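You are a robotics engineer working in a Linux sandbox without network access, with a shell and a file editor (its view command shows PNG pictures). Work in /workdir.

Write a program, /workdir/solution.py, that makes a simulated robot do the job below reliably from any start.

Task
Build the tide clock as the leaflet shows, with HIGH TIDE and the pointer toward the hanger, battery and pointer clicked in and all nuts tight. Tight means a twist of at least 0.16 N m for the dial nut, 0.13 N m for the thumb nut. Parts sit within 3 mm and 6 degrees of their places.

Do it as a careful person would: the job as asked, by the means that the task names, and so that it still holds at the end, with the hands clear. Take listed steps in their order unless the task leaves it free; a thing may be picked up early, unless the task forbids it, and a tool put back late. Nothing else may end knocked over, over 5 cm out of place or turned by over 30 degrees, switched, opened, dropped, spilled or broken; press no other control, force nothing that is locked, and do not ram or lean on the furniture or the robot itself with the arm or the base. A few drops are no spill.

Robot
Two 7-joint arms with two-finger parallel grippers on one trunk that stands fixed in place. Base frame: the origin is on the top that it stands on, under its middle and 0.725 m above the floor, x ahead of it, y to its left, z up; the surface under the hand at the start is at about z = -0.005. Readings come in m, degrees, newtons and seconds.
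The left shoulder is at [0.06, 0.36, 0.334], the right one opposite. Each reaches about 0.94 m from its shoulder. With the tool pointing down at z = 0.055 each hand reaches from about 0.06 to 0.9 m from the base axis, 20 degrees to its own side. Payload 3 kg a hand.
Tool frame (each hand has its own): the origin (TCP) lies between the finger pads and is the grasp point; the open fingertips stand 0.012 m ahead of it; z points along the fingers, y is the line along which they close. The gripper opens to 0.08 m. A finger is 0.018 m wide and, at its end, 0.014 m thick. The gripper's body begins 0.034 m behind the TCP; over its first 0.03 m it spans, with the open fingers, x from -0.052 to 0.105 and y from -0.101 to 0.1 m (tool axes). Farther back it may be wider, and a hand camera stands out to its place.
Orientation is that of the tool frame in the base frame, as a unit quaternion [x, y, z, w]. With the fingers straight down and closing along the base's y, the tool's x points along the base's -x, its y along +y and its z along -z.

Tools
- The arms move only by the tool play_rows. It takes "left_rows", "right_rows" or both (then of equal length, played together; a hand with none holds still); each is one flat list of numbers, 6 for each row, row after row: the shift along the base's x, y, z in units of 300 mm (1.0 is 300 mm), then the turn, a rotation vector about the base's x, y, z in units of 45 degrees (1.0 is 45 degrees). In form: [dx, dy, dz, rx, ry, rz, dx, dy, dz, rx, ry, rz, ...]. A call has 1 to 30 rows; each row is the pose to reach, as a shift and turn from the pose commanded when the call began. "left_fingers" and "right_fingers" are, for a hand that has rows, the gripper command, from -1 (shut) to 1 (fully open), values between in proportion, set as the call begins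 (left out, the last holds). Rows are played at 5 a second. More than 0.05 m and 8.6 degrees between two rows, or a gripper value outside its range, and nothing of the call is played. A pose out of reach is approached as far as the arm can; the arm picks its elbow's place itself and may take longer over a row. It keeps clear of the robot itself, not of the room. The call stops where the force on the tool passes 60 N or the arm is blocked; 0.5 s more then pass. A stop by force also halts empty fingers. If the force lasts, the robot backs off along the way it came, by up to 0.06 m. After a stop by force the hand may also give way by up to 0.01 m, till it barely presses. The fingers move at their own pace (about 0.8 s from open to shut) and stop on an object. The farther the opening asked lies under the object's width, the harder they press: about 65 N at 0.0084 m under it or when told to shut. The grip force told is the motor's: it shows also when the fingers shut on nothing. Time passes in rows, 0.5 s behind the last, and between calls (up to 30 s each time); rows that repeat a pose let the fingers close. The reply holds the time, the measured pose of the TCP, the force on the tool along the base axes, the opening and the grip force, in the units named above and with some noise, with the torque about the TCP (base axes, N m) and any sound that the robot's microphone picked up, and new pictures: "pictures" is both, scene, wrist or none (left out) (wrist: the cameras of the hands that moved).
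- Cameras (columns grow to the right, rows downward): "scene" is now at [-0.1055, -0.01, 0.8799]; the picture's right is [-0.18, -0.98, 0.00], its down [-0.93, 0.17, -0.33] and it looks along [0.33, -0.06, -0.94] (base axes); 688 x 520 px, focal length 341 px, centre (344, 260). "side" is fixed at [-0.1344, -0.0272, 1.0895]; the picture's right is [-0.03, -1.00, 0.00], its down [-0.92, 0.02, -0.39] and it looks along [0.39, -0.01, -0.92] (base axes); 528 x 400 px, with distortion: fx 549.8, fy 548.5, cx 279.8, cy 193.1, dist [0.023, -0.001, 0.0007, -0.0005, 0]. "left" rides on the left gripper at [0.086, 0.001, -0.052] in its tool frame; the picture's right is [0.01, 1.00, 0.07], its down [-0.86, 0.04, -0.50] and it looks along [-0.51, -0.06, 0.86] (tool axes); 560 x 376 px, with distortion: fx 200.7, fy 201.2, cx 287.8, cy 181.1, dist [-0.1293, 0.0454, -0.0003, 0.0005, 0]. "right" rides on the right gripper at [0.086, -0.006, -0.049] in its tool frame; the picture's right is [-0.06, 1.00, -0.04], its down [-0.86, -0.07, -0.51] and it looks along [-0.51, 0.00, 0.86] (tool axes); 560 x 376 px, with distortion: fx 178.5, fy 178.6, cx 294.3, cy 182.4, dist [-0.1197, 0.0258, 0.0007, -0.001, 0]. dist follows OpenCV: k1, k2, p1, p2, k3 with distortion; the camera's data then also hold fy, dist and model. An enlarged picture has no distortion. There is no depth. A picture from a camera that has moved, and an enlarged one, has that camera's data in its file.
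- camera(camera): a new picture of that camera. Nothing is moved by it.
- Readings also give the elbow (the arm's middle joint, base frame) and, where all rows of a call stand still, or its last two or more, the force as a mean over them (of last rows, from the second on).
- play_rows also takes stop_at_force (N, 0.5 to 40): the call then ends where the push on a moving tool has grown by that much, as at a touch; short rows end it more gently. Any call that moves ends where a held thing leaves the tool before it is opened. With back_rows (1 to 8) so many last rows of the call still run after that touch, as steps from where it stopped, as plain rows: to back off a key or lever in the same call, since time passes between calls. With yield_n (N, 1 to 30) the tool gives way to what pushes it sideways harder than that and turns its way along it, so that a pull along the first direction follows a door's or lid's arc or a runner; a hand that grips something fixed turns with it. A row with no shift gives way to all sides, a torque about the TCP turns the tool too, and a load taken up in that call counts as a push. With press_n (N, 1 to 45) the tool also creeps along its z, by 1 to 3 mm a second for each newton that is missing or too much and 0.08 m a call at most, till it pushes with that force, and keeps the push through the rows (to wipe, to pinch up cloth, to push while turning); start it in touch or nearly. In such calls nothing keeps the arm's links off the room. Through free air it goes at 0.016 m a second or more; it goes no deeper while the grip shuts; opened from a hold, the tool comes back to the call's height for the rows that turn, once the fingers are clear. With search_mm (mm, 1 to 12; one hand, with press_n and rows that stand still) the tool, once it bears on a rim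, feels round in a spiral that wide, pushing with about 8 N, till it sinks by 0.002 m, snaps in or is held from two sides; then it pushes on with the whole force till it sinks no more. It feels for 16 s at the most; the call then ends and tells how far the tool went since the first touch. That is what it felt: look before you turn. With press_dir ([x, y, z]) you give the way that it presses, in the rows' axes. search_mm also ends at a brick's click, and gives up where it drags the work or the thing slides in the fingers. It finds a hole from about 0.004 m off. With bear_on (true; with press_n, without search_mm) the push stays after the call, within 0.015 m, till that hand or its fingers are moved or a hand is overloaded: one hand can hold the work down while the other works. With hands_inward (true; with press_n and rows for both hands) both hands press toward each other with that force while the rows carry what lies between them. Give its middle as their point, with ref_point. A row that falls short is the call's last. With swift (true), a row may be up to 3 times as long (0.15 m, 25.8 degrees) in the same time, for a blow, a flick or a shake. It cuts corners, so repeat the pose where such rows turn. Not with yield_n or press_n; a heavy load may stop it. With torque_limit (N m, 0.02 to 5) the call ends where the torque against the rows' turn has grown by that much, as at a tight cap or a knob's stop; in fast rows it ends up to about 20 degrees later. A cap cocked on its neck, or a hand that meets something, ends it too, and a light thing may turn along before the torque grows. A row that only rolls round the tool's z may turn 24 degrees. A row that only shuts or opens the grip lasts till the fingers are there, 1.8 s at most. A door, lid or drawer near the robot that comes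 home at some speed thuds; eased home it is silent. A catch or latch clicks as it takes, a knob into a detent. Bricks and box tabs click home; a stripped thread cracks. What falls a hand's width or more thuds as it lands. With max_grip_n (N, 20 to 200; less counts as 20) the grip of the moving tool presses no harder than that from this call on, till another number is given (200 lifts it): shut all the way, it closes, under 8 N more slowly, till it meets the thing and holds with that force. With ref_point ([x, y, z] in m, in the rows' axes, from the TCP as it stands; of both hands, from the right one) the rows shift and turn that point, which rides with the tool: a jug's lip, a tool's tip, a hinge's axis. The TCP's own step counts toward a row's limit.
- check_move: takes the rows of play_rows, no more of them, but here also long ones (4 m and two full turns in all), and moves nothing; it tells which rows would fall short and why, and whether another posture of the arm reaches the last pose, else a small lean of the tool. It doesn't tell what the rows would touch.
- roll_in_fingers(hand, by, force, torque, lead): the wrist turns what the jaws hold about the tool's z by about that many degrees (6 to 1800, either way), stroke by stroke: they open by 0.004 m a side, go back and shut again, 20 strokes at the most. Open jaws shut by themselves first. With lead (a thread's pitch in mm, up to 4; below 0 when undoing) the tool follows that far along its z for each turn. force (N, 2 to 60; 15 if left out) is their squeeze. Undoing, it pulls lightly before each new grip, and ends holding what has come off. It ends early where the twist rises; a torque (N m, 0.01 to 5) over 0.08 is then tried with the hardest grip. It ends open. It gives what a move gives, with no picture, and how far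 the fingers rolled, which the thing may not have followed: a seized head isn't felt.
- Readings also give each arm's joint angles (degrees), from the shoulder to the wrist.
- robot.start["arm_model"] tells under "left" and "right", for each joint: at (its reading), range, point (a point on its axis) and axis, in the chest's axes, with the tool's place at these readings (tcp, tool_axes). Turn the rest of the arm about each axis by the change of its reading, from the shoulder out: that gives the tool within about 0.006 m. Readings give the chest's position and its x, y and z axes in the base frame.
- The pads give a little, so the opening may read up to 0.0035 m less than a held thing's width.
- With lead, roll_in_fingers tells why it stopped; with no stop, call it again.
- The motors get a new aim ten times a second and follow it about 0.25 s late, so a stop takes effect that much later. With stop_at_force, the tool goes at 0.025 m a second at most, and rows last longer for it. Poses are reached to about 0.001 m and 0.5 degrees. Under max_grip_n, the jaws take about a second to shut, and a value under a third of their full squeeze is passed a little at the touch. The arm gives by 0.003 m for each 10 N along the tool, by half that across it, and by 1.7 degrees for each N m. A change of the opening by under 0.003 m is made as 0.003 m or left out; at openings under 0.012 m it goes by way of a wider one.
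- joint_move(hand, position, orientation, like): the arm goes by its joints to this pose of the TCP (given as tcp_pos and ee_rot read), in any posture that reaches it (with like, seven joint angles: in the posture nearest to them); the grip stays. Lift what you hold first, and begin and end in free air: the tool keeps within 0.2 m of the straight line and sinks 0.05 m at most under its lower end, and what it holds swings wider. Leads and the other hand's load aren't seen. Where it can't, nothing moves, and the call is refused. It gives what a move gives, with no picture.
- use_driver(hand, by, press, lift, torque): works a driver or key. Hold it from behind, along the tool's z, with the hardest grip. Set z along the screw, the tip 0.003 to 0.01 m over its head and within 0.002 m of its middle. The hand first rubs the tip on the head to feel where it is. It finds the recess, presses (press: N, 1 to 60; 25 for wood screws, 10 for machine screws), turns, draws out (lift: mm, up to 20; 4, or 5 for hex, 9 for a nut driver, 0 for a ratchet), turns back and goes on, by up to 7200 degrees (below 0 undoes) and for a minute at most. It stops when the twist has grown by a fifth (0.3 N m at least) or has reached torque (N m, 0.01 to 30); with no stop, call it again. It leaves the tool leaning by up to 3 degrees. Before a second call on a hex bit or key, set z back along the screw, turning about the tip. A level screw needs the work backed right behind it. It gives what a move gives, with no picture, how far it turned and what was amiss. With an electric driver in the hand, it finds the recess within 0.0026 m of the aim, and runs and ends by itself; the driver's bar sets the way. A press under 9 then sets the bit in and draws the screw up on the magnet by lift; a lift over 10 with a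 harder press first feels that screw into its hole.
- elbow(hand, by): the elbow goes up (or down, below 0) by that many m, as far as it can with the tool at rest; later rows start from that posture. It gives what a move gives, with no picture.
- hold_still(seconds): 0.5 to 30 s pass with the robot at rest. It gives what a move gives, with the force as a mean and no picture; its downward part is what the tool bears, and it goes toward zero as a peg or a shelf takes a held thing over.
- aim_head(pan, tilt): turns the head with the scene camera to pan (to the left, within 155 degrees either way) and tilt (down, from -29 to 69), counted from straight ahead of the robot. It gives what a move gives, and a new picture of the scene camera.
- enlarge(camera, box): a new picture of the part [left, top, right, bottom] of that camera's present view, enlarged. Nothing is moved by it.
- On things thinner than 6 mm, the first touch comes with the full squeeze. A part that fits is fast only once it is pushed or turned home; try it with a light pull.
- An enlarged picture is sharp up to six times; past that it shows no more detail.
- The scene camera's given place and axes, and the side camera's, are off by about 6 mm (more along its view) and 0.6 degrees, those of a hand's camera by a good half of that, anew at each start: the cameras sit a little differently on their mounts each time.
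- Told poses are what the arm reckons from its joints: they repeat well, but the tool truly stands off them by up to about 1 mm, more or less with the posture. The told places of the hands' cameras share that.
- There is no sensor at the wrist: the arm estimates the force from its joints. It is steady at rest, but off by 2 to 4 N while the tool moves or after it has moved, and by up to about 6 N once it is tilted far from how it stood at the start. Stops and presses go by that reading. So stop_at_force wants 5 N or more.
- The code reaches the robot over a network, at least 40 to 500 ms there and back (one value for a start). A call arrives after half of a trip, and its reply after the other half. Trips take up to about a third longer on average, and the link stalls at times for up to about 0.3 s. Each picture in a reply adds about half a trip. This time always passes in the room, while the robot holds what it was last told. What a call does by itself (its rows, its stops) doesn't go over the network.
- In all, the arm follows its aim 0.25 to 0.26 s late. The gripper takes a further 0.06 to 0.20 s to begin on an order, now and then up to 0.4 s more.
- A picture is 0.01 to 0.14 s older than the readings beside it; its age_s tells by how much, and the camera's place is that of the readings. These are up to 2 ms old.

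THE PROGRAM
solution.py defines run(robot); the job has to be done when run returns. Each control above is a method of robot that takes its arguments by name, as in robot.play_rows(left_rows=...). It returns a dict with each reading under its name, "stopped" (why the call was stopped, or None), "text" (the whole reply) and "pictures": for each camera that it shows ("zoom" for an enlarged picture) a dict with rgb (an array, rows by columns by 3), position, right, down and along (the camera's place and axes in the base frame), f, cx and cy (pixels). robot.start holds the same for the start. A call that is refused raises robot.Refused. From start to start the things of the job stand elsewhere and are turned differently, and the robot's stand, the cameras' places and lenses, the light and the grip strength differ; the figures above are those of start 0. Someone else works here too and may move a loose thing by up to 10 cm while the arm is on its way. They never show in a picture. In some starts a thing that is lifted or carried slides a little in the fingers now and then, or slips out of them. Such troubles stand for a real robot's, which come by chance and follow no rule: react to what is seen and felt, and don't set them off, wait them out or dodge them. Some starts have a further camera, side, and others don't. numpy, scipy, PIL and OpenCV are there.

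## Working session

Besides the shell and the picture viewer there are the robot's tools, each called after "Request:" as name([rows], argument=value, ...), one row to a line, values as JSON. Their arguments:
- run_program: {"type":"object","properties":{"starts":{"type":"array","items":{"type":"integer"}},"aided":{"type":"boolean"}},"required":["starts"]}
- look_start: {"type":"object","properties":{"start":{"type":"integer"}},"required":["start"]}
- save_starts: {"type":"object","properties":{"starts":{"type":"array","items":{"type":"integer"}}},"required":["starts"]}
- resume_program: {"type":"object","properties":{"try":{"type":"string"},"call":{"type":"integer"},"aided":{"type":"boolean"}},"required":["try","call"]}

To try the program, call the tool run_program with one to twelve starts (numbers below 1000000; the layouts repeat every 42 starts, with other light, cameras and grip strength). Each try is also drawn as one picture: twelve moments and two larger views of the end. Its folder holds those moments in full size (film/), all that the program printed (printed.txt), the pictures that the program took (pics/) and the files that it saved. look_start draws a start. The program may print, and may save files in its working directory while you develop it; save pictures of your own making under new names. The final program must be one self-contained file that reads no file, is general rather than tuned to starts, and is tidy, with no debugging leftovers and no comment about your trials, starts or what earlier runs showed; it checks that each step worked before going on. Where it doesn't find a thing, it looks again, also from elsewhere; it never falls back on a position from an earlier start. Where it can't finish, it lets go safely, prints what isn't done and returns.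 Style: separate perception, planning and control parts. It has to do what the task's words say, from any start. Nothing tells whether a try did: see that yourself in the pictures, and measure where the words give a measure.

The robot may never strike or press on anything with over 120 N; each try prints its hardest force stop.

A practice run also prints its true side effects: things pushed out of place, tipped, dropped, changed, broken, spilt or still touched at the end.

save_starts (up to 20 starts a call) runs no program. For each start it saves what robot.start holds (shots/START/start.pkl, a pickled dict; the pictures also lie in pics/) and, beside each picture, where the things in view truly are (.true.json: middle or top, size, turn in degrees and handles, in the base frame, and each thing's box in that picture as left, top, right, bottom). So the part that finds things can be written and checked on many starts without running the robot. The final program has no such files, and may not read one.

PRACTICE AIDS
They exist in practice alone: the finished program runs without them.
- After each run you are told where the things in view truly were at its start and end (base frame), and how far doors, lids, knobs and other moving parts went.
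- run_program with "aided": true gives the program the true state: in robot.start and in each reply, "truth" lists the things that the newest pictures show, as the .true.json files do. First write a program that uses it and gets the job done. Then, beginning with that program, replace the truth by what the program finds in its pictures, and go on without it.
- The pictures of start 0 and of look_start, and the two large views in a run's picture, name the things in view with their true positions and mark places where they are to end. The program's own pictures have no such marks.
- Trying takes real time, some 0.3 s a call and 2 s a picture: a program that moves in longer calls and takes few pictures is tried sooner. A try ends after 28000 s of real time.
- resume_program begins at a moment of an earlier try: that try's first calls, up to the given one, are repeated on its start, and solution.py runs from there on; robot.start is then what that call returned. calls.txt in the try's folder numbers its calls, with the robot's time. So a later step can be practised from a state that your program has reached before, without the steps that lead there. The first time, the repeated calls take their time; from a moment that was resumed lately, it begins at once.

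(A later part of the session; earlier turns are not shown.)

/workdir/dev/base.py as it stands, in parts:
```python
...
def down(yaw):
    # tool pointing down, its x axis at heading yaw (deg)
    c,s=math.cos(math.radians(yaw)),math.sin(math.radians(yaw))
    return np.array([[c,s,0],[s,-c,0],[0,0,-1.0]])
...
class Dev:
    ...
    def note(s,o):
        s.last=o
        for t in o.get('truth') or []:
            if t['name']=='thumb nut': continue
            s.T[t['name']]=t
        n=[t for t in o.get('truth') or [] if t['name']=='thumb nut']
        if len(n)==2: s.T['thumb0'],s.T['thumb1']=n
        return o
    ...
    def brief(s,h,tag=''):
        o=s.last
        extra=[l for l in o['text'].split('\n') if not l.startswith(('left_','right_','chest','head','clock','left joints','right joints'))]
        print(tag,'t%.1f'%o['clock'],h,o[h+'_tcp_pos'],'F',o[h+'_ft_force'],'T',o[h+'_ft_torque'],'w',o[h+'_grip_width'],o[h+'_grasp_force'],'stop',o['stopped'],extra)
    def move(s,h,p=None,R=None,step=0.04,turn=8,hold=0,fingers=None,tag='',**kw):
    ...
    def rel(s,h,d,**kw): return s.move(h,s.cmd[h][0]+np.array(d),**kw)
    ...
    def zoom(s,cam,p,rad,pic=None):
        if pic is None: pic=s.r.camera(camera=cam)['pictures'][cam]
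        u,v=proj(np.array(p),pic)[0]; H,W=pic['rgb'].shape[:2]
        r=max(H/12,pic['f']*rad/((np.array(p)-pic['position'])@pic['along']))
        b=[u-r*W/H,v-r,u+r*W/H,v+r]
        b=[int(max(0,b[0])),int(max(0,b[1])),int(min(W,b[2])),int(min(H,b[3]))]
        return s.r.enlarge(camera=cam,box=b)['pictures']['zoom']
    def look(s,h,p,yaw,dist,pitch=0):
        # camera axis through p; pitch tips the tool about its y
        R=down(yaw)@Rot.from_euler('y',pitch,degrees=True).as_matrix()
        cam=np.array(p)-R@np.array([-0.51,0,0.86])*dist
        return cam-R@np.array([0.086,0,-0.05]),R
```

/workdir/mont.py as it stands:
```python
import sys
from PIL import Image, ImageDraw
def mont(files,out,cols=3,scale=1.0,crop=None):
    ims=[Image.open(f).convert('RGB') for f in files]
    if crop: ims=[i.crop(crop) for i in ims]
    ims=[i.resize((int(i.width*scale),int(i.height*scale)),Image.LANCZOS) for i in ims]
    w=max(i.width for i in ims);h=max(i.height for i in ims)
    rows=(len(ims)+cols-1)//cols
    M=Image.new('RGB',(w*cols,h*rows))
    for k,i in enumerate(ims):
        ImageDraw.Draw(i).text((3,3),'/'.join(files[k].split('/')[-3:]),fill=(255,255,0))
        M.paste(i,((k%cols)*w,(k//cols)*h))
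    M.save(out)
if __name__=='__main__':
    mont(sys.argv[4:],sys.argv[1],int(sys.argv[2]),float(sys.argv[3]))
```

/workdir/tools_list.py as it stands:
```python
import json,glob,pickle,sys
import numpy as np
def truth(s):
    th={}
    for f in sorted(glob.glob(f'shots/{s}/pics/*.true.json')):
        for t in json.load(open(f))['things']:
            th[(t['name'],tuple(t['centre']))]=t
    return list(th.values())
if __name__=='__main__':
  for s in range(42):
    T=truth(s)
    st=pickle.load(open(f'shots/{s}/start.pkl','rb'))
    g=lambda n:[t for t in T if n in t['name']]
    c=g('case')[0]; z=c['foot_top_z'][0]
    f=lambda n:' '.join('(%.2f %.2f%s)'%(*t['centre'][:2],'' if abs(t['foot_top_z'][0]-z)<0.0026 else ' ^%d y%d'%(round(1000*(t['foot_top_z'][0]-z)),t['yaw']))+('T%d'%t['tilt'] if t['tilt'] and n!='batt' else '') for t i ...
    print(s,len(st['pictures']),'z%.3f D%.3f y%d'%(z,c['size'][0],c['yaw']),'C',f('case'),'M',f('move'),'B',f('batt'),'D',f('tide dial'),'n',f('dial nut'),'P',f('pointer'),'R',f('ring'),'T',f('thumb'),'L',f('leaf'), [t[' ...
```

View /tmp/m1.png

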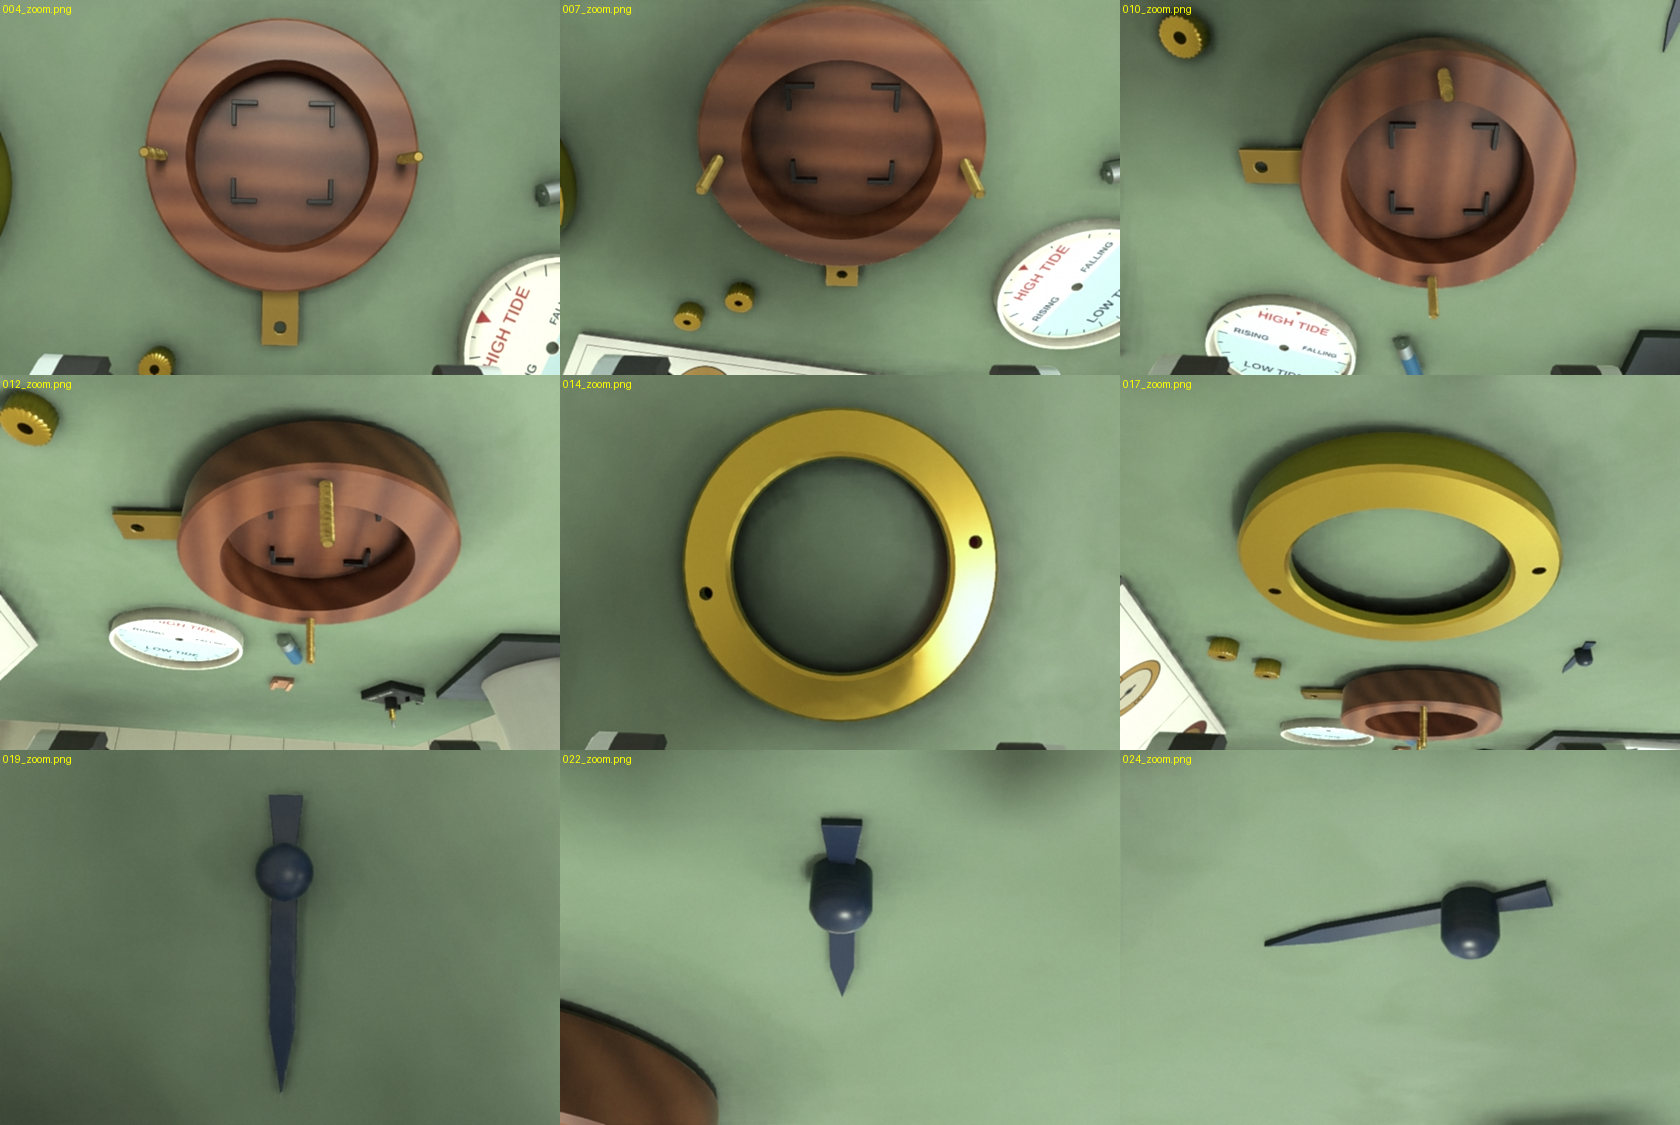

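View /tmp/m2.png

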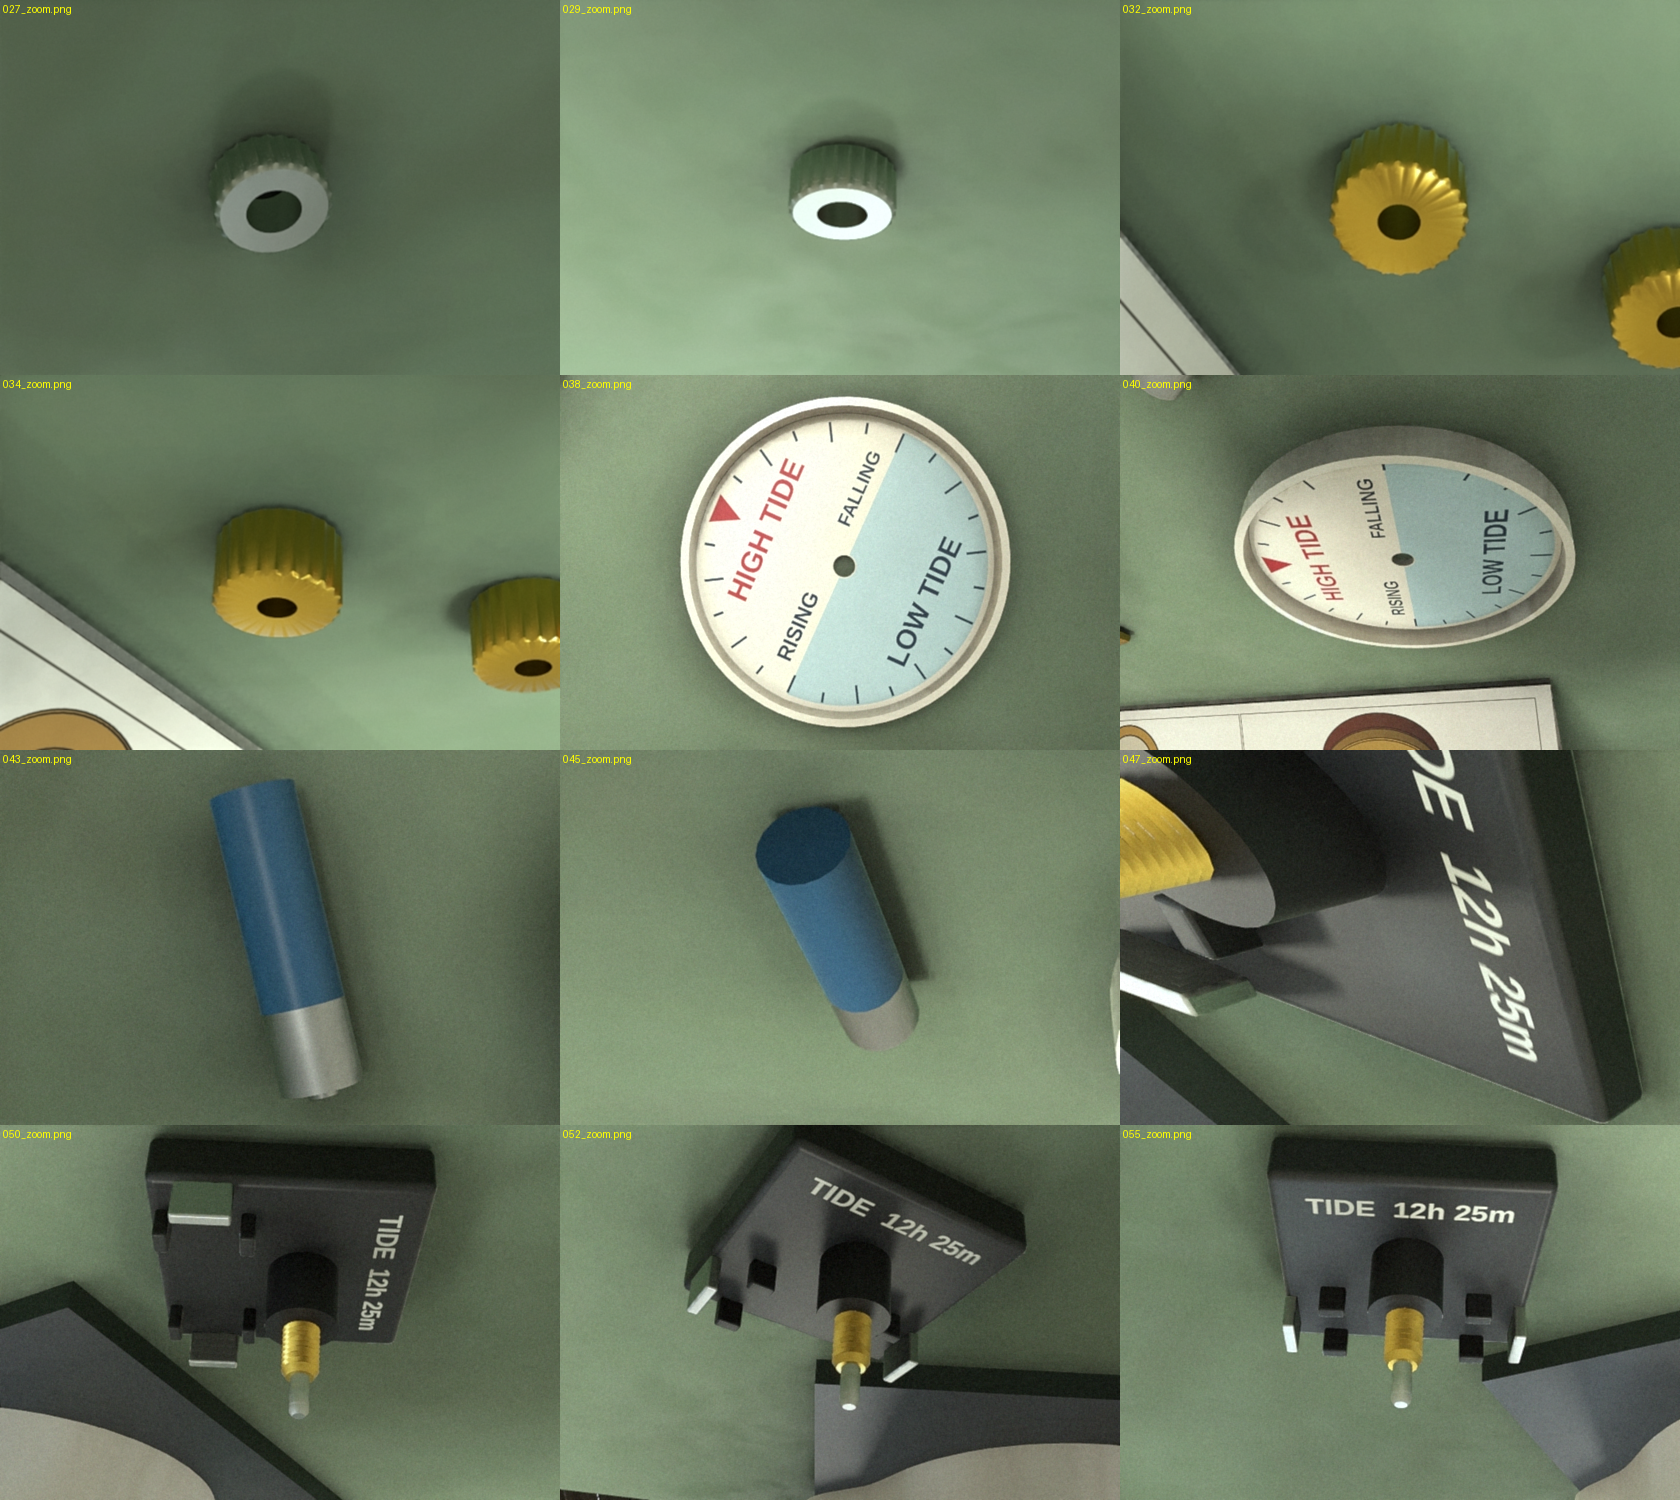

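```bash
cd /workdir
cat > dev/meas.py <<'E'
import json,numpy as np,cv2
from PIL import Image
def load(f):
    p=json.load(open(f.replace('.png','.json')))
    for k in('position','right','down','along'): p[k]=np.array(p[k])
    p['rgb']=np.array(Image.open(f).convert('RGB')); return p
def ray(p,u,v):
    d=p['along']+p['right']*(u-p['cx'])/p['f']+p['down']*(v-p['cy'])/p.get('fy',p['f']); return d/np.linalg.norm(d)
def atz(p,u,v,z):
    d=ray(p,u,v); return p['position']+d*(z-p['position'][2])/d[2]
def tri(obs):
    A=np.zeros((3,3));b=np.zeros(3)
    for p,u,v in obs:
        d=ray(p,u,v);M=np.eye(3)-np.outer(d,d);A+=M;b+=M@p['position']
    return np.linalg.solve(A,b)
def onaxis(p,u,v,xy):
    d=ray(p,u,v); t=(np.array(xy)-p['position'][:2])@d[:2]/(d[:2]@d[:2]); return p['position']+t*d
E
cd dev; python3 - <<'E'
from meas import *
np.set_printoptions(precision=1,suppress=True)
L=lambda n:load(f'../runs/006_start6/pics/{n:03d}_zoom.png')
a,b,c,d=L(4),L(7),L(10),L(12)
print({k:v for k,v in a.items() if k!='rgb'})
print('stud',1e3*tri([(a,144,152),(b,702-560,189),(c,1446-1120,95),(d,328,542-376)]),1e3*tri([(a,418,157),(b,981-560,193),(c,1434-1120,314),(d,311,660-376)]))
print('hole',1e3*tri([(a,280,327),(b,842-560,274),(c,1261-1120,166),(d,137,527-376)]))
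print('br',1e3*tri([(a,231,203),(b,791-560,183),(c,1389-1120,124)]),1e3*tri([(a,333,205),(b,895-560,184),(c,1389-1120,213)]))
for z in(.024,.028): print([1e3*atz(a,u,v,z) for u,v in[(146,155),(186,155),(378,156),(418,156),(282,19),(282,292)]])
print([1e3*atz(a,u,v,-.005) for u,v in[(261,345),(298,346)]])
m1,m2,m3=L(50),L(52),L(55)
Y=1128
tip=tri([(m1,299,1414-Y),(m2,849-560,1407-Y),(m3,1401-1120,1405-Y)]);print('tip',1e3*tip)
for v in (1366,1311,1256): print(v,1e3*onaxis(m3,1404-1120,v-Y,tip[:2]))
print('corner',1e3*tri([(m1,436,1186-Y),(m2,1026-560,1249-Y),(m3,1557-1120,1186-Y)]),1e3*tri([(m2,797-560,1153-Y),(m3,1268-1120,1174-Y)]))
print('contact',1e3*tri([(m1,200,1219-Y),(m2,900-560,1368-Y),(m3,1518-1120,1349-Y)]),1e3*tri([(m2,701-560,1299-Y),(m3,1289-1120,1339-Y)]))
print('clip',1e3*tri([(m2,760-560,1286-Y),(m3,1331-1120,1312-Y)]),1e3*tri([(m2,727-560,1325-Y),(m3,1335-1120,1352-Y)]))
E
```

```text
{'position': array([0.4, 0.1, 0.3]), 'right': array([-0.,  1.,  0.]), 'down': array([1. , 0. , 0.1]), 'along': array([ 0.1,  0. , -1. ]), 'f': 426.8, 'cx': 289.9, 'cy': 196.5, 'age_s': 0.077}
stud [345.1  41.2  56.9] [342.5 176.   55.6]
hole [450.8 110.1   0.4]
br [371.9  77.3   5.3] [371.6 141.1   2.7]
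[array([345.8,  30.9,  24. ]), array([345. ,  53.4,  24. ]), array([341.7, 162.3,  24. ]), array([340.9, 185.1,  24. ]), array([267.5, 105.2,  24. ]), array([421.8, 110.4,  24. ])]
[array([345.9,  32.2,  28. ]), array([345.1,  54.3,  28. ]), array([341.9, 161.4,  28. ]), array([341.1, 183.9,  28. ]), array([268.9, 105.2,  28. ]), array([420.7, 110.4,  28. ])]
[array([465.2,  98. ,  -5. ]), array([465.1, 122. ,  -5. ])]
tip [220.6 440.3  39.1]
1366 [220.4 439.9  30.5]
1311 [220.6 440.4  16.9]
1256 [220.9 440.9   2.1]
corner [232.6 410.4  -9.1] [255.5 452.3   4. ]
contact [182.  434.   -4.9] [216.  474.3  11.8]
clip [218.3 461.2   9.2] [202.7 469.9   9.4]
```

Request:
save_starts(starts=[42,48,90,73,82])

```text
shots/42: start.pkl, pics/000_scene.true.json, pics/000_right.true.json, pics/000_left.true.json, pics/000_side.true.json
shots/48: start.pkl, pics/000_scene.true.json, pics/000_right.true.json, pics/000_left.true.json, pics/000_side.true.json
shots/90: start.pkl, pics/000_scene.true.json, pics/000_right.true.json, pics/000_left.true.json, pics/000_side.true.json
shots/73: start.pkl, pics/000_scene.true.json, pics/000_right.true.json, pics/000_left.true.json, pics/000_side.true.json
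shots/82: start.pkl, pics/000_scene.true.json, pics/000_right.true.json, pics/000_left.true.json, pics/000_side.true.json
```

```bash
cd /workdir; python3 - <<'E'
from tools_list import truth
for s in (6,48,90,31,73,40,82):
    print(s,[(t['name'].split()[-1],t['centre'],t['yaw'],t['size'][0]) for t in sorted(truth(s),key=lambda t:t['name'])])
E
```

```text
6 [('battery', [0.352, 0.301, -0.001], -74.0, 0.05), ('movement', [0.217, 0.443, 0.016], -120.0, 0.058), ('pointer', [0.221, -0.002, -0.001], 1.0, 0.013), ('nut', [0.181, -0.193, -0.004], -162.0, 0.017), ('leaflet', [0.667, 0.083, 0.128], -100.0, 0.432), ('ring', [0.365, -0.148, 0.002], -168.0, 0.159), ('nut', [0.503, -0.013, -0.001], -8.0, 0.019), ('nut', [0.48, 0.031, -0.001], 86.0, 0.019), ('dial', [0.462, 0.293, -0.002], 159.0, 0.126), ('case', [0.363, 0.109, 0.025], -89.0, 0.16)]
48 [('battery', [0.355, 0.302, -0.001], -74.0, 0.05), ('movement', [0.217, 0.443, 0.016], -120.0, 0.058), ('pointer', [0.221, -0.002, -0.001], 1.0, 0.013), ('nut', [0.181, -0.193, -0.004], -162.0, 0.017), ('leaflet', [0.667, 0.083, 0.128], -100.0, 0.432), ('ring', [0.365, -0.148, 0.002], -168.0, 0.159), ('nut', [0.503, -0.013, -0.001], -8.0, 0.019), ('nut', [0.48, 0.031, -0.001], 86.0, 0.019), ('dial', [0.462, 0.293, -0.002], 159.0, 0.126), ('case', [0.363, 0.109, 0.025], -89.0, 0.16)]
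90 [('battery', [0.355, 0.301, -0.001], -74.0, 0.05), ('movement', [0.217, 0.443, 0.016], -120.0, 0.058), ('pointer', [0.221, -0.002, -0.001], 1.0, 0.013), ('nut', [0.181, -0.193, -0.004], -162.0, 0.017), ('leaflet', [0.667, 0.083, 0.128], -100.0, 0.432), ('ring', [0.365, -0.148, 0.002], -168.0, 0.159), ('nut', [0.503, -0.013, -0.001], -8.0, 0.019), ('nut', [0.48, 0.031, -0.001], 86.0, 0.019), ('dial', [0.462, 0.293, -0.002], 159.0, 0.126), ('case', [0.363, 0.109, 0.025], -89.0, 0.16)]
31 [('battery', [0.383, -0.234, -0.001], 137.0, 0.052), ('movement', [0.096, -0.023, 0.016], -112.0, 0.06), ('pointer', [0.243, 0.085, -0.002], 10.0, 0.013), ('nut', [0.164, -0.485, -0.004], 42.0, 0.017), ('leaflet', [0.586, -0.158, 0.122], -100.0, 0.413), ('ring', [0.31, -0.366, 0.001], 179.0, 0.164), ('nut', [0.156, -0.116, -0.002], 174.0, 0.02), ('nut', [0.213, -0.285, -0.002], -93.0, 0.02), ('dial', [0.405, 0.157, -0.002], -7.0, 0.13), ('case', [0.36, -0.083, 0.026], 97.0, 0.165)]
73 [('battery', [0.383, -0.234, -0.001], 137.0, 0.052), ('movement', [0.096, -0.023, 0.016], -112.0, 0.06), ('pointer', [0.243, 0.085, -0.002], 10.0, 0.013), ('nut', [0.163, -0.485, -0.004], 42.0, 0.017), ('leaflet', [0.586, -0.158, 0.122], -100.0, 0.413), ('ring', [0.31, -0.366, 0.001], 179.0, 0.164), ('nut', [0.156, -0.116, -0.002], 174.0, 0.02), ('nut', [0.213, -0.285, -0.002], -93.0, 0.02), ('dial', [0.405, 0.157, -0.002], -7.0, 0.13), ('case', [0.36, -0.083, 0.026], 97.0, 0.165)]
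40 [('battery', [0.303, 0.265, -0.001], -68.0, 0.05), ('movement', [0.387, 0.281, 0.016], 75.0, 0.057), ('pointer', [-0.001, -0.111, -0.002], 95.0, 0.013), ('nut', [0.151, -0.147, -0.004], -152.0, 0.016), ('leaflet', [0.621, -0.028, 0.135], -101.0, 0.452), ('ring', [0.34, -0.351, 0.001], 89.0, 0.156), ('nut', [0.271, -0.081, -0.002], 3.0, 0.019), ('nut', [0.338, -0.094, -0.002], -36.0, 0.019), ('dial', [0.522, 0.293, -0.002], -11.0, 0.124), ('case', [0.379, 0.035, 0.024], -92.0, 0.157)]
82 [('battery', [0.304, 0.265, -0.001], -68.0, 0.05), ('movement', [0.387, 0.281, 0.016], 75.0, 0.057), ('pointer', [-0.001, -0.111, -0.002], 95.0, 0.013), ('nut', [0.151, -0.147, -0.004], -152.0, 0.016), ('leaflet', [0.621, -0.028, 0.135], -101.0, 0.452), ('ring', [0.339, -0.352, 0.001], 89.0, 0.156), ('nut', [0.271, -0.081, -0.002], 3.0, 0.019), ('nut', [0.338, -0.094, -0.002], -36.0, 0.019), ('dial', [0.522, 0.293, -0.002], -11.0, 0.124), ('case', [0.379, 0.035, 0.024], -92.0, 0.157)]
```

```bash
cd /workdir; cat > solution.py <<'E'
import sys; sys.path.insert(0,'/workdir/dev')
from base import *
def run(robot):
    sys.stdout=open('log.txt','w')
    d=Dev(robot); T=dict(d.T)
    c=np.array([0.33,-0.1,0.25])
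    d.move('right',c,down(180),fingers=0.02)
    p,R=d.look('left',c+[0,0,0.05],90,0.35,-58)
    d.move('left',p,R,hold=1)
    for yaw in (180,270,90):
        d.move('right',c,down(yaw),hold=1)
        if yaw==270: pass
        d.zoom('left',c+[0,0,0.13],0.18)
        d.zoom('left',c+[0,0,0.04],0.075)
        d.zoom('left',c+[0,0,0.01],0.03)
        if yaw==270: d.move('right',c,down(180))
    for w in (0.08,0.04,0.015,0.0):
        d.move('right',fingers=w,hold=4,pictures='wrist')
        robot.enlarge(camera='right',box=[200,210,390,338])
    sys.stdout.flush()
E
```

```text
(no output)
```

Request:
run_program(starts=[6], aided=true)

```text
start 6: the program ran to its end; ended at 31 s after 32 calls; force stops 0; side effects: none; picture: runs/008_start6/film.png
truly, at the start (base frame, m): wooden clock case middle [0.363, 0.109, 0.025], turned -89.0 degrees; clock movement middle [0.217, 0.443, 0.016], turned -120.0 degrees; tide dial middle [0.462, 0.293, -0.002], turned 159.0 degrees; porthole ring middle [0.365, -0.148, 0.002], turned -168.0 degrees; clock battery middle [0.352, 0.301, -0.001], turned -74.0 degrees; dial nut middle [0.181, -0.193, -0.004], turned -162.0 degrees; clock pointer middle [0.221, -0.002, -0.001], turned 1.0 degrees; thumb nut middle [0.503, -0.013, -0.001], turned -8.0 degrees; thumb nut middle [0.48, 0.031, -0.001], turned 86.0 degrees; leaflet middle [0.667, 0.083, 0.128], turned -100.0 degrees
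truly, at the end (base frame, m): wooden clock case middle [0.363, 0.109, 0.025], turned -89.0 degrees; clock movement middle [0.217, 0.443, 0.016], turned -120.0 degrees; tide dial middle [0.462, 0.293, -0.002], turned 159.0 degrees; porthole ring middle [0.365, -0.148, 0.002], turned -168.0 degrees; clock battery middle [0.352, 0.301, -0.001], turned -74.0 degrees; dial nut middle [0.181, -0.193, -0.004], turned -162.0 degrees; clock pointer middle [0.221, -0.002, -0.001], turned 1.0 degrees; thumb nut middle [0.503, -0.013, -0.001], turned -8.0 degrees; thumb nut middle [0.48, 0.031, -0.001], turned 86.0 degrees; leaflet middle [0.667, 0.083, 0.128], turned -100.0 degrees
```

```bash
cd /workdir; R=$(ls -d runs/* | tail -1); cd $R/pics; Z=($(ls *zoom.png)); echo ${Z[@]}; python3 /workdir/mont.py /tmp/m1.png 3 1 ${Z[@]:0:6} ${Z[@]:10:3}; tail -4 ../log.txt
```

```text
006_zoom.png 008_zoom.png 010_zoom.png 014_zoom.png 016_zoom.png 018_zoom.png 023_zoom.png 025_zoom.png 027_zoom.png 029_zoom.png 032_zoom.png 034_zoom.png 036_zoom.png
 t23.4 right [0.3299, -0.1006, 0.2502] F [0.9, 2.8, -1.4] T [-0.2, -0.06, 0.08] w 0.0799 0.1 stop None []
 t25.8 right [0.3299, -0.1006, 0.2501] F [0.9, 2.8, -1.3] T [-0.19, -0.06, 0.09] w 0.0401 0.0 stop None []
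 t28.3 right [0.3299, -0.1006, 0.2501] F [0.9, 2.9, -1.3] T [-0.21, -0.05, 0.09] w 0.0149 0.0 stop None []
 t30.5 right [0.3299, -0.1006, 0.2501] F [1.0, 2.9, -1.3] T [-0.2, -0.06, 0.09] w 0.0 33.3 stop None []
```

View /tmp/m1.png

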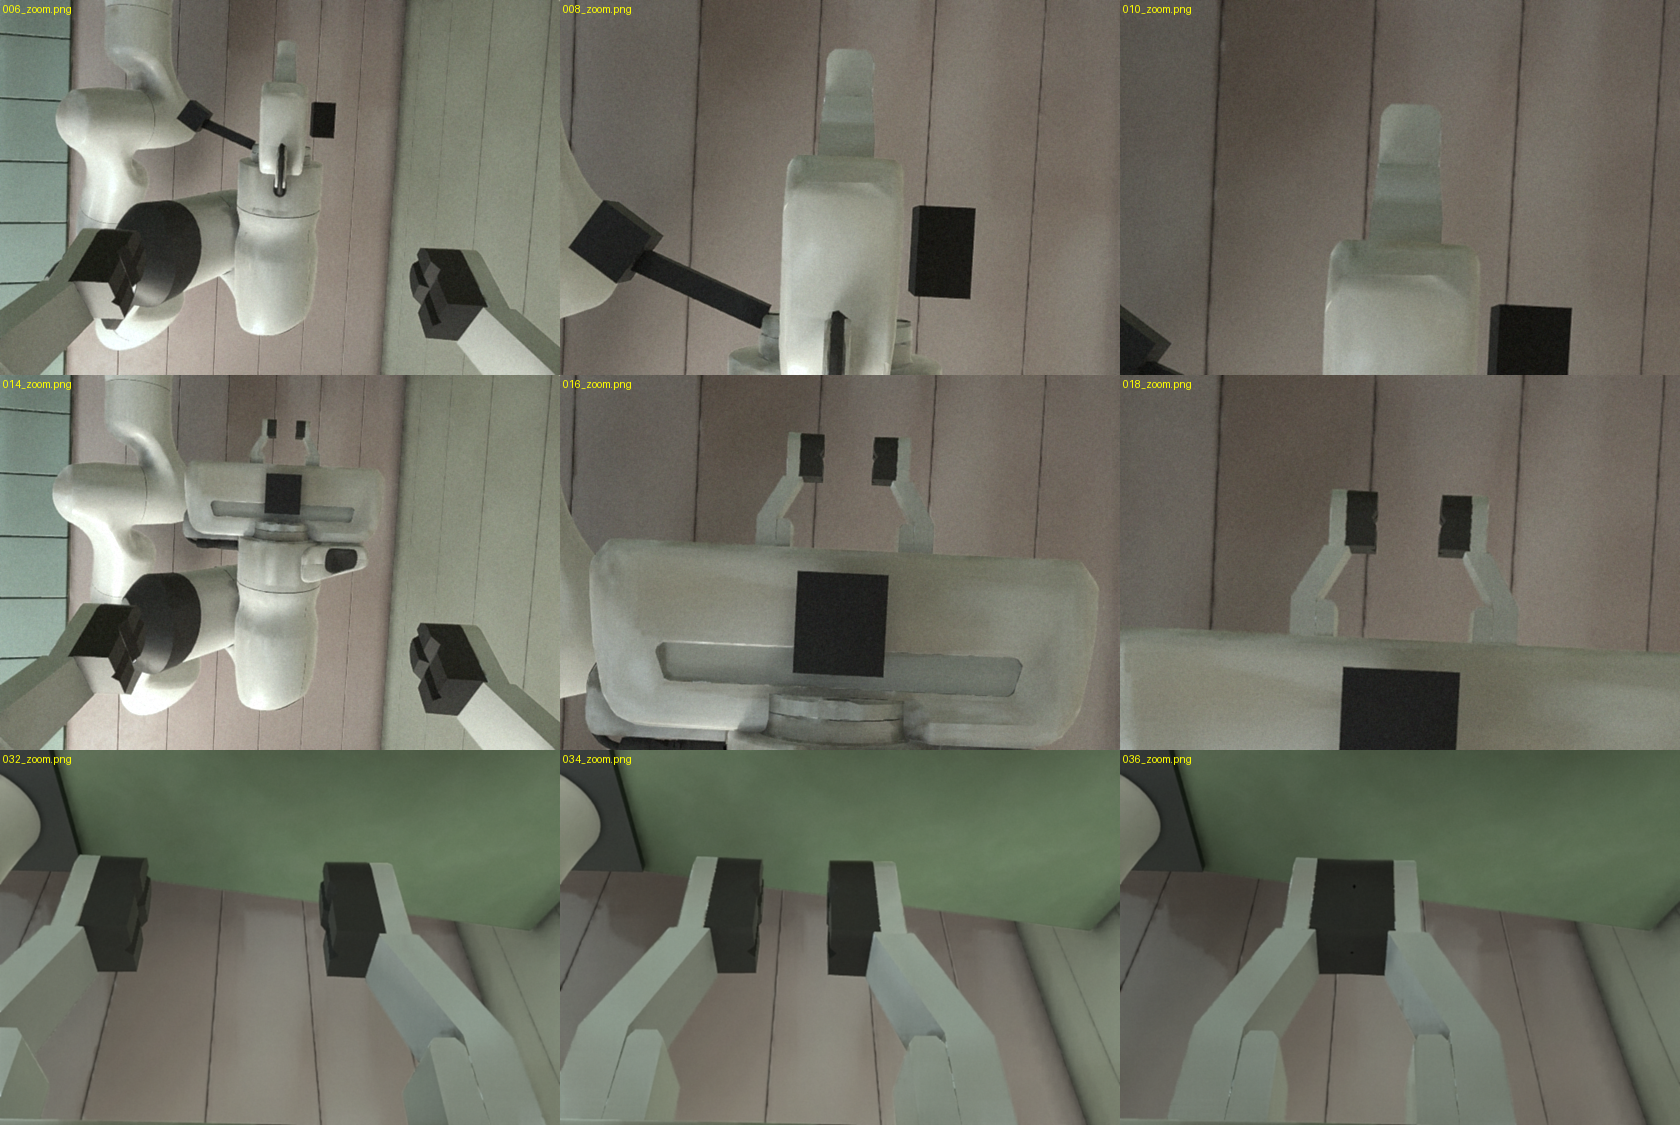

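```bash
cd /workdir; cat >> dev/base.py <<'E'
    def truth(s,cam='scene',names=()):
        o=s.note(s.r.camera(camera=cam))
        for t in o['truth']:
            if any(n in t['name'] for n in names): print('   TRUE',t['name'],t['centre'],t['yaw'],t['tilt'],t['foot_top_z'])
        return o
    def tipzoom(s,h): return s.r.enlarge(camera=h,box=[195,190,385,318])
    def touch(s,h,dz,f=6,step=0.002,**kw):
        return s.rel(h,[0,0,-dz],step=step,stop_at_force=f,tag='touch',**kw)
    def grip(s,h,w,hold=4,**kw): return s.move(h,fingers=w,hold=hold,tag='grip',**kw)
def u(a): return np.array([math.cos(math.radians(a)),math.sin(math.radians(a)),0])
def Z(z): return np.array([0,0,z])
def at(p,z): return np.array([p[0],p[1],z])
E
sed -i 's/^        s.last=o$/        s.last=o if "left_tcp_pos" in o else s.last/' dev/base.py
cat > solution.py <<'E'
import sys; sys.path.insert(0,'/workdir/dev')
from base import *
def run(robot):
    sys.stdout=open('log.txt','w',buffering=1)
    d=Dev(robot); T=dict(d.T); s=0.975; z0=-0.008
    cy=T['wooden clock case']['yaw']; C=np.array(T['wooden clock case']['centre'])-u(cy+90)*0.021*s
    print(C)
    d.move('right',[0.4,-0.45,0.3])
    h='left'
    d.move(h,[0.25,0.2,0.12],down(180),fingers=0)
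    d.move(h,[0.18,0.05,0.12]); d.move(h,[0.18,0.05,0.02]); d.touch(h,0.03); d.rel(h,[0,0,0.12])
    d.move(h,at(C+u(cy-90)*0.066,0.12),down(cy+270)); d.rel(h,[0,0,-0.07]); d.touch(h,0.04); d.rel(h,[0,0,0.05])
    d.move(h,at(C,0.07)); d.rel(h,[0,0,-0.04]); d.touch(h,0.04); d.move(h,at(C,0.12))
    M=np.array(T['clock movement']['centre']); my=T['clock movement']['yaw']
    d.move(h,at(M,0.12),down(my+270),fingers=0.066,pictures='wrist')
    d.move(h,at(M,z0+0.014),step=0.02); d.grip(h,0,max_grip_n=30); d.tipzoom(h)
    d.move(h,at(M,0.1)); d.move(h,at(C,0.1),down(cy+270),pictures='wrist'); d.truth(h,['move','case'])
    d.move(h,at(C,z0+0.035),step=0.02,pictures='wrist'); d.touch(h,0.025,pictures='wrist'); d.truth(h,['move','case'])
    d.grip(h,0.062); d.truth(h,['move','case']); d.move(h,at(C,0.1),step=0.02,pictures='wrist'); d.truth(h,['move','case'])
    d.zoom(h,at(C,0.01),0.06)
E
```

```text
(no output)
```

Request:
run_program(starts=[2], aided=true)

```text
start 2: the program ran to its end; ended at 41 s after 30 calls; force stops 0; side effects: none; picture: runs/009_start2/film.png
truly, at the start (base frame, m): wooden clock case middle [0.404, -0.071, 0.024], turned -134.0 degrees; clock movement middle [0.309, 0.097, 0.016], turned -59.0 degrees; tide dial middle [0.352, 0.239, -0.002], turned -94.0 degrees; porthole ring middle [0.431, -0.289, 0.001], turned 33.0 degrees; clock battery middle [0.165, 0.15, -0.001], turned -54.0 degrees; dial nut middle [0.309, -0.362, -0.004], turned -18.0 degrees; clock pointer middle [0.255, -0.187, -0.002], turned -139.0 degrees; thumb nut middle [0.249, 0.019, -0.002], turned -95.0 degrees; thumb nut middle [0.208, -0.102, -0.002], turned -155.0 degrees; leaflet middle [0.643, 0.037, 0.13], turned -82.0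 degrees
truly, at the end (base frame, m): wooden clock case middle [0.404, -0.072, 0.024], turned -134.0 degrees; clock movement middle [0.388, -0.055, 0.024], turned -133.0 degrees; tide dial middle [0.352, 0.239, -0.002], turned -94.0 degrees; porthole ring middle [0.431, -0.289, 0.001], turned 33.0 degrees; clock battery middle [0.165, 0.15, -0.001], turned -54.0 degrees; dial nut middle [0.309, -0.362, -0.004], turned -18.0 degrees; clock pointer middle [0.255, -0.187, -0.002], turned -139.0 degrees; thumb nut middle [0.249, 0.019, -0.002], turned -95.0 degrees; thumb nut middle [0.208, -0.102, -0.002], turned -155.0 degrees; leaflet middle [0.643, 0.037, 0.13], turned -82.0 degrees
```

```bash
cd /workdir; R=$(ls -d runs/* | tail -1); cat $R/log.txt; cd $R/pics;  Z=($(ls *.png | grep -v ^000)); echo ${Z[@]}; python3 /workdir/mont.py /tmp/m1.png 3 1 ${Z[1]} ${Z[5]} ${Z[-1]}
```

```text
[ 0.38927152 -0.05677687  0.024     ]
 t2.9 right [0.4008, -0.4496, 0.3003] F [0.7, -1.0, -0.6] T [0.25, -0.18, 0.2] w 0.08 0.1 stop None []
 t5.7 left [0.267, 0.2013, 0.1282] F [0.8, -0.5, 0.7] T [0.15, 0.25, -0.05] w 0.0 45.9 stop None ['left hand out of reach, approached as far as the arm can: row 8 (row 8: joint 4 at its end (1 is at the shoulder); short by 0.019 m and 0.0 degrees)']
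 t7.3 left [0.1851, 0.0597, 0.1208] F [2.4, 0.1, 1.1] T [0.06, 0.38, 0.03] w 0.0 46.0 stop None ["left hand out of reach, approached as far as the arm can: row 5 (row 5: the arm would meet the robot's body; short by 0.012 m and 0.0 degrees)"]
 t9.4 left [0.18, 0.0504, 0.0195] F [-0.4, -0.6, 0.9] T [0.21, 0.14, 0.06] w 0.0 46.3 stop None []
touch t12.0 left [0.1799, 0.0506, 0.0045] F [-2.1, -0.8, 3.9] T [0.33, -0.06, 0.03] w 0.0 46.2 stop stopped in row 10 (left hand): the force on the tool changed by as much as was asked; the commanded pose now lies on the row's line, as far along as the tool got ["stopped in row 10 (left hand): the force on the tool changed by as much as was asked; the commanded pose now lies on the row's line, as far along as the tool got"]
 t13.3 left [0.1803, 0.0504, 0.1244] F [-1.0, -1.0, 0.0] T [0.14, 0.09, -0.11] w 0.0 45.9 stop None []
 t15.1 left [0.3424, -0.0112, 0.1198] F [0.9, -1.3, 0.0] T [0.15, 0.1, 0.01] w 0.0 45.8 stop None []
 t16.0 left [0.3419, -0.0108, 0.0499] F [0.2, -1.1, 0.7] T [0.24, 0.27, 0.23] w 0.0 46.4 stop None []
touch t18.3 left [0.3422, -0.0114, 0.0367] F [1.0, -1.8, 0.2] T [0.24, 0.18, 0.12] w 0.0 46.0 stop stopped in row 9 (left hand): the force on the tool changed by as much as was asked; the commanded pose now lies on the row's line, as far along as the tool got ["stopped in row 9 (left hand): the force on the tool changed by as much as was asked; the commanded pose now lies on the row's line, as far along as the tool got"]
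 t19.3 left [0.3423, -0.0111, 0.0859] F [1.6, -2.1, 0.2] T [0.18, 0.25, 0.01] w 0.0 45.4 stop None []
 t20.3 left [0.3889, -0.0567, 0.0694] F [0.5, 0.4, 0.8] T [-0.04, 0.27, 0.1] w 0.0 45.9 stop None []
 t21.0 left [0.3894, -0.0562, 0.0298] F [0.7, -0.5, 0.9] T [0.04, 0.15, 0.03] w 0.0 45.7 stop None []
touch t22.9 left [0.3894, -0.0567, 0.0225] F [1.1, -2.8, 0.9] T [0.35, 0.39, -0.03] w 0.0 45.7 stop stopped in row 7 (left hand): the force on the tool changed by as much as was asked; the commanded pose now lies on the row's line, as far along as the tool got ["stopped in row 7 (left hand): the force on the tool changed by as much as was asked; the commanded pose now lies on the row's line, as far along as the tool got"]
 t24.1 left [0.3887, -0.056, 0.1199] F [0.1, -1.6, -0.6] T [0.16, 0.19, 0.0] w 0.0 45.8 stop None []
 t26.6 left [0.3087, 0.0971, 0.1202] F [-0.6, -0.9, 0.8] T [0.2, 0.02, 0.08] w 0.0661 0.1 stop None []
 t28.4 left [0.3088, 0.0977, 0.0053] F [1.0, -1.2, -0.2] T [0.22, 0.29, 0.13] w 0.0661 0.0 stop None []
grip t30.6 left [0.3088, 0.0977, 0.0058] F [0.9, -1.2, -0.1] T [0.22, 0.27, 0.09] w 0.0558 26.3 stop None []
 t31.8 left [0.3084, 0.0978, 0.0995] F [1.4, -0.7, -0.1] T [0.13, 0.33, 0.07] w 0.0558 26.4 stop None []
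 t34.4 left [0.3897, -0.0562, 0.0992] F [0.6, -0.6, 0.3] T [0.23, 0.18, 0.01] w 0.0558 26.3 stop None []
   TRUE wooden clock case [0.404, -0.071, 0.024] -134.0 0 [-0.008, 0.057]
   TRUE clock movement [0.39, -0.056, 0.11] -134.0 0 [0.086, 0.133]
 t35.9 left [0.3888, -0.0563, 0.026] F [0.5, -1.0, 1.6] T [0.11, 0.19, 0.1] w 0.0558 26.4 stop None []
touch t37.7 left [0.3893, -0.0569, 0.0225] F [0.0, 0.0, 1.0] T [0.02, 0.2, 0.04] w 0.0558 26.4 stop stopped in row 6 (left hand): the force on the tool changed by as much as was asked; the commanded pose now lies on the row's line, as far along as the tool got ["stopped in row 6 (left hand): the force on the tool changed by as much as was asked; the commanded pose now lies on the row's line, as far along as the tool got"]
   TRUE wooden clock case [0.404, -0.072, 0.024] -134.0 0 [-0.008, 0.057]
   TRUE clock movement [0.389, -0.056, 0.033] -134.0 0 [0.009, 0.056]
grip t39.6 left [0.3894, -0.0568, 0.0224] F [0.4, 1.1, 1.4] T [-0.01, 0.25, 0.07] w 0.0618 0.0 stop None []
   TRUE wooden clock case [0.404, -0.072, 0.024] -134.0 0 [-0.008, 0.057]
   TRUE clock movement [0.388, -0.055, 0.024] -133.0 5 [-0.002, 0.05]
 t41.0 left [0.3891, -0.0566, 0.0999] F [-0.5, -0.3, -0.6] T [-0.06, 0.0, 0.05] w 0.0618 0.0 stop None []
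   TRUE wooden clock case [0.404, -0.072, 0.024] -134.0 0 [-0.008, 0.057]
   TRUE clock movement [0.388, -0.055, 0.024] -133.0 5 [-0.002, 0.05]
019_left.png 023_zoom.png 025_left.png 026_left.png 027_left.png 029_left.png 030_left.png 032_left.png 033_left.png 035_left.png 036_left.png 037_zoom.png
```

View /tmp/m1.png

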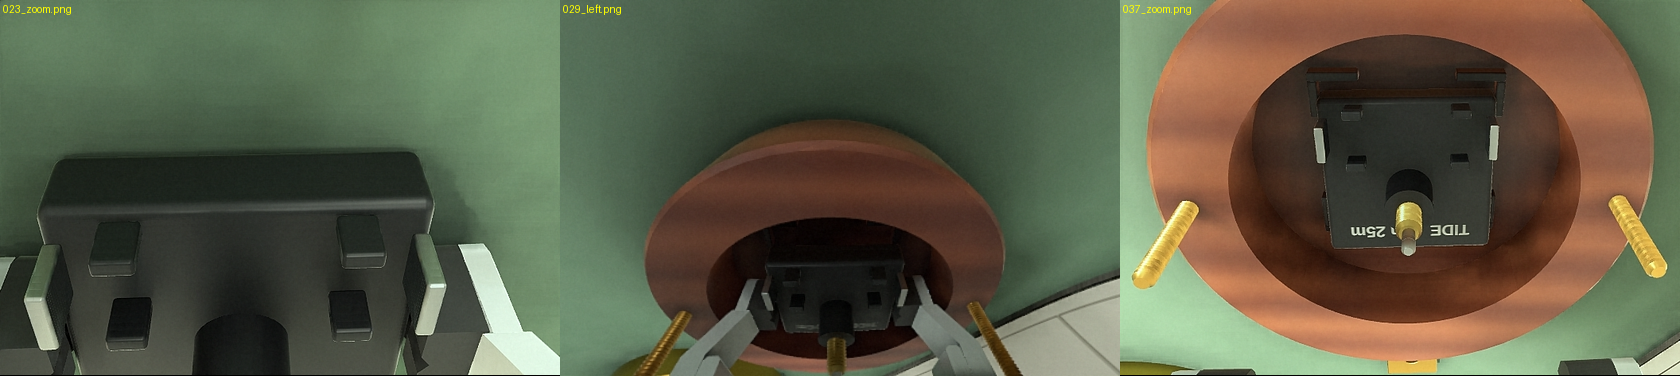

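```bash
cd /workdir; python3 - <<'E'
s=open('dev/base.py').read()
s=s.replace("""o[h+'_grasp_force'],'stop',o['stopped'],extra)""","""o[h+'_grasp_force'],' | '.join(extra).replace("the force on the tool changed by as much as was asked; the commanded pose now lies on the row's line, as far along as the tool got",'FORCE'))""")
open('dev/base.py','w').write(s)
E
cat > solution.py <<'E'
import sys; sys.path.insert(0,'/workdir/dev')
from base import *
def run(robot):
    sys.stdout=open('log.txt','w',buffering=1)
    d=Dev(robot); T=dict(d.T); s=0.975; z0=-0.0077
    cy=T['wooden clock case']['yaw']; C=np.array(T['wooden clock case']['centre'])-u(cy+90)*0.021*s
    d.move('right',[0.4,-0.45,0.3])
    h='left'
    M=np.array(T['clock movement']['centre']); my=T['clock movement']['yaw']
    d.move(h,at(M,0.12),down(my+270),fingers=0.025)
    d.move(h,at(M,z0+0.038),step=0.02); d.grip(h,0); d.tipzoom(h)
    d.move(h,at(M,0.13)); d.move(h,at(C,0.13),down(cy+270)); d.truth(h,['move','case'])
    d.move(h,at(C,z0+0.055),step=0.02); d.touch(h,0.025); d.truth(h,['move','case']); d.tipzoom(h)
    d.move(h,hold=3,press_n=10,search_mm=3,tag='search'); d.truth(h,['move','case'])
    d.grip(h,0.02);  d.move(h,at(C,0.1),step=0.02); d.truth(h,['move','case'])
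    d.zoom(h,at(C,0.01),0.06)
    B=np.array(T['clock battery']['centre']); by=T['clock battery']['yaw']
    d.move(h,[0.3,0.1,0.1],down(by))
    print(robot.check_move(left_rows=list((at(B,0.05)-d.cmd[h][0])/0.3)+[0,0,0])['text'])
    d.move(h,[0.4,0.4,0.3])
    h='right'
    d.move(h,[0.3,0.05,0.15],down(by+270),fingers=0.035)
    d.move(h,None,down(by+360))
    d.move(h,at(B+u(by)*0.018,0.08),pictures='both'); d.move(h,at(B+u(by)*0.018,z0+0.016),step=0.02,pictures='both'); d.grip(h,0); d.tipzoom(h); d.rel(h,Z(0.1)); d.truth(h,['batt'])
E
```

```text
(no output)
```

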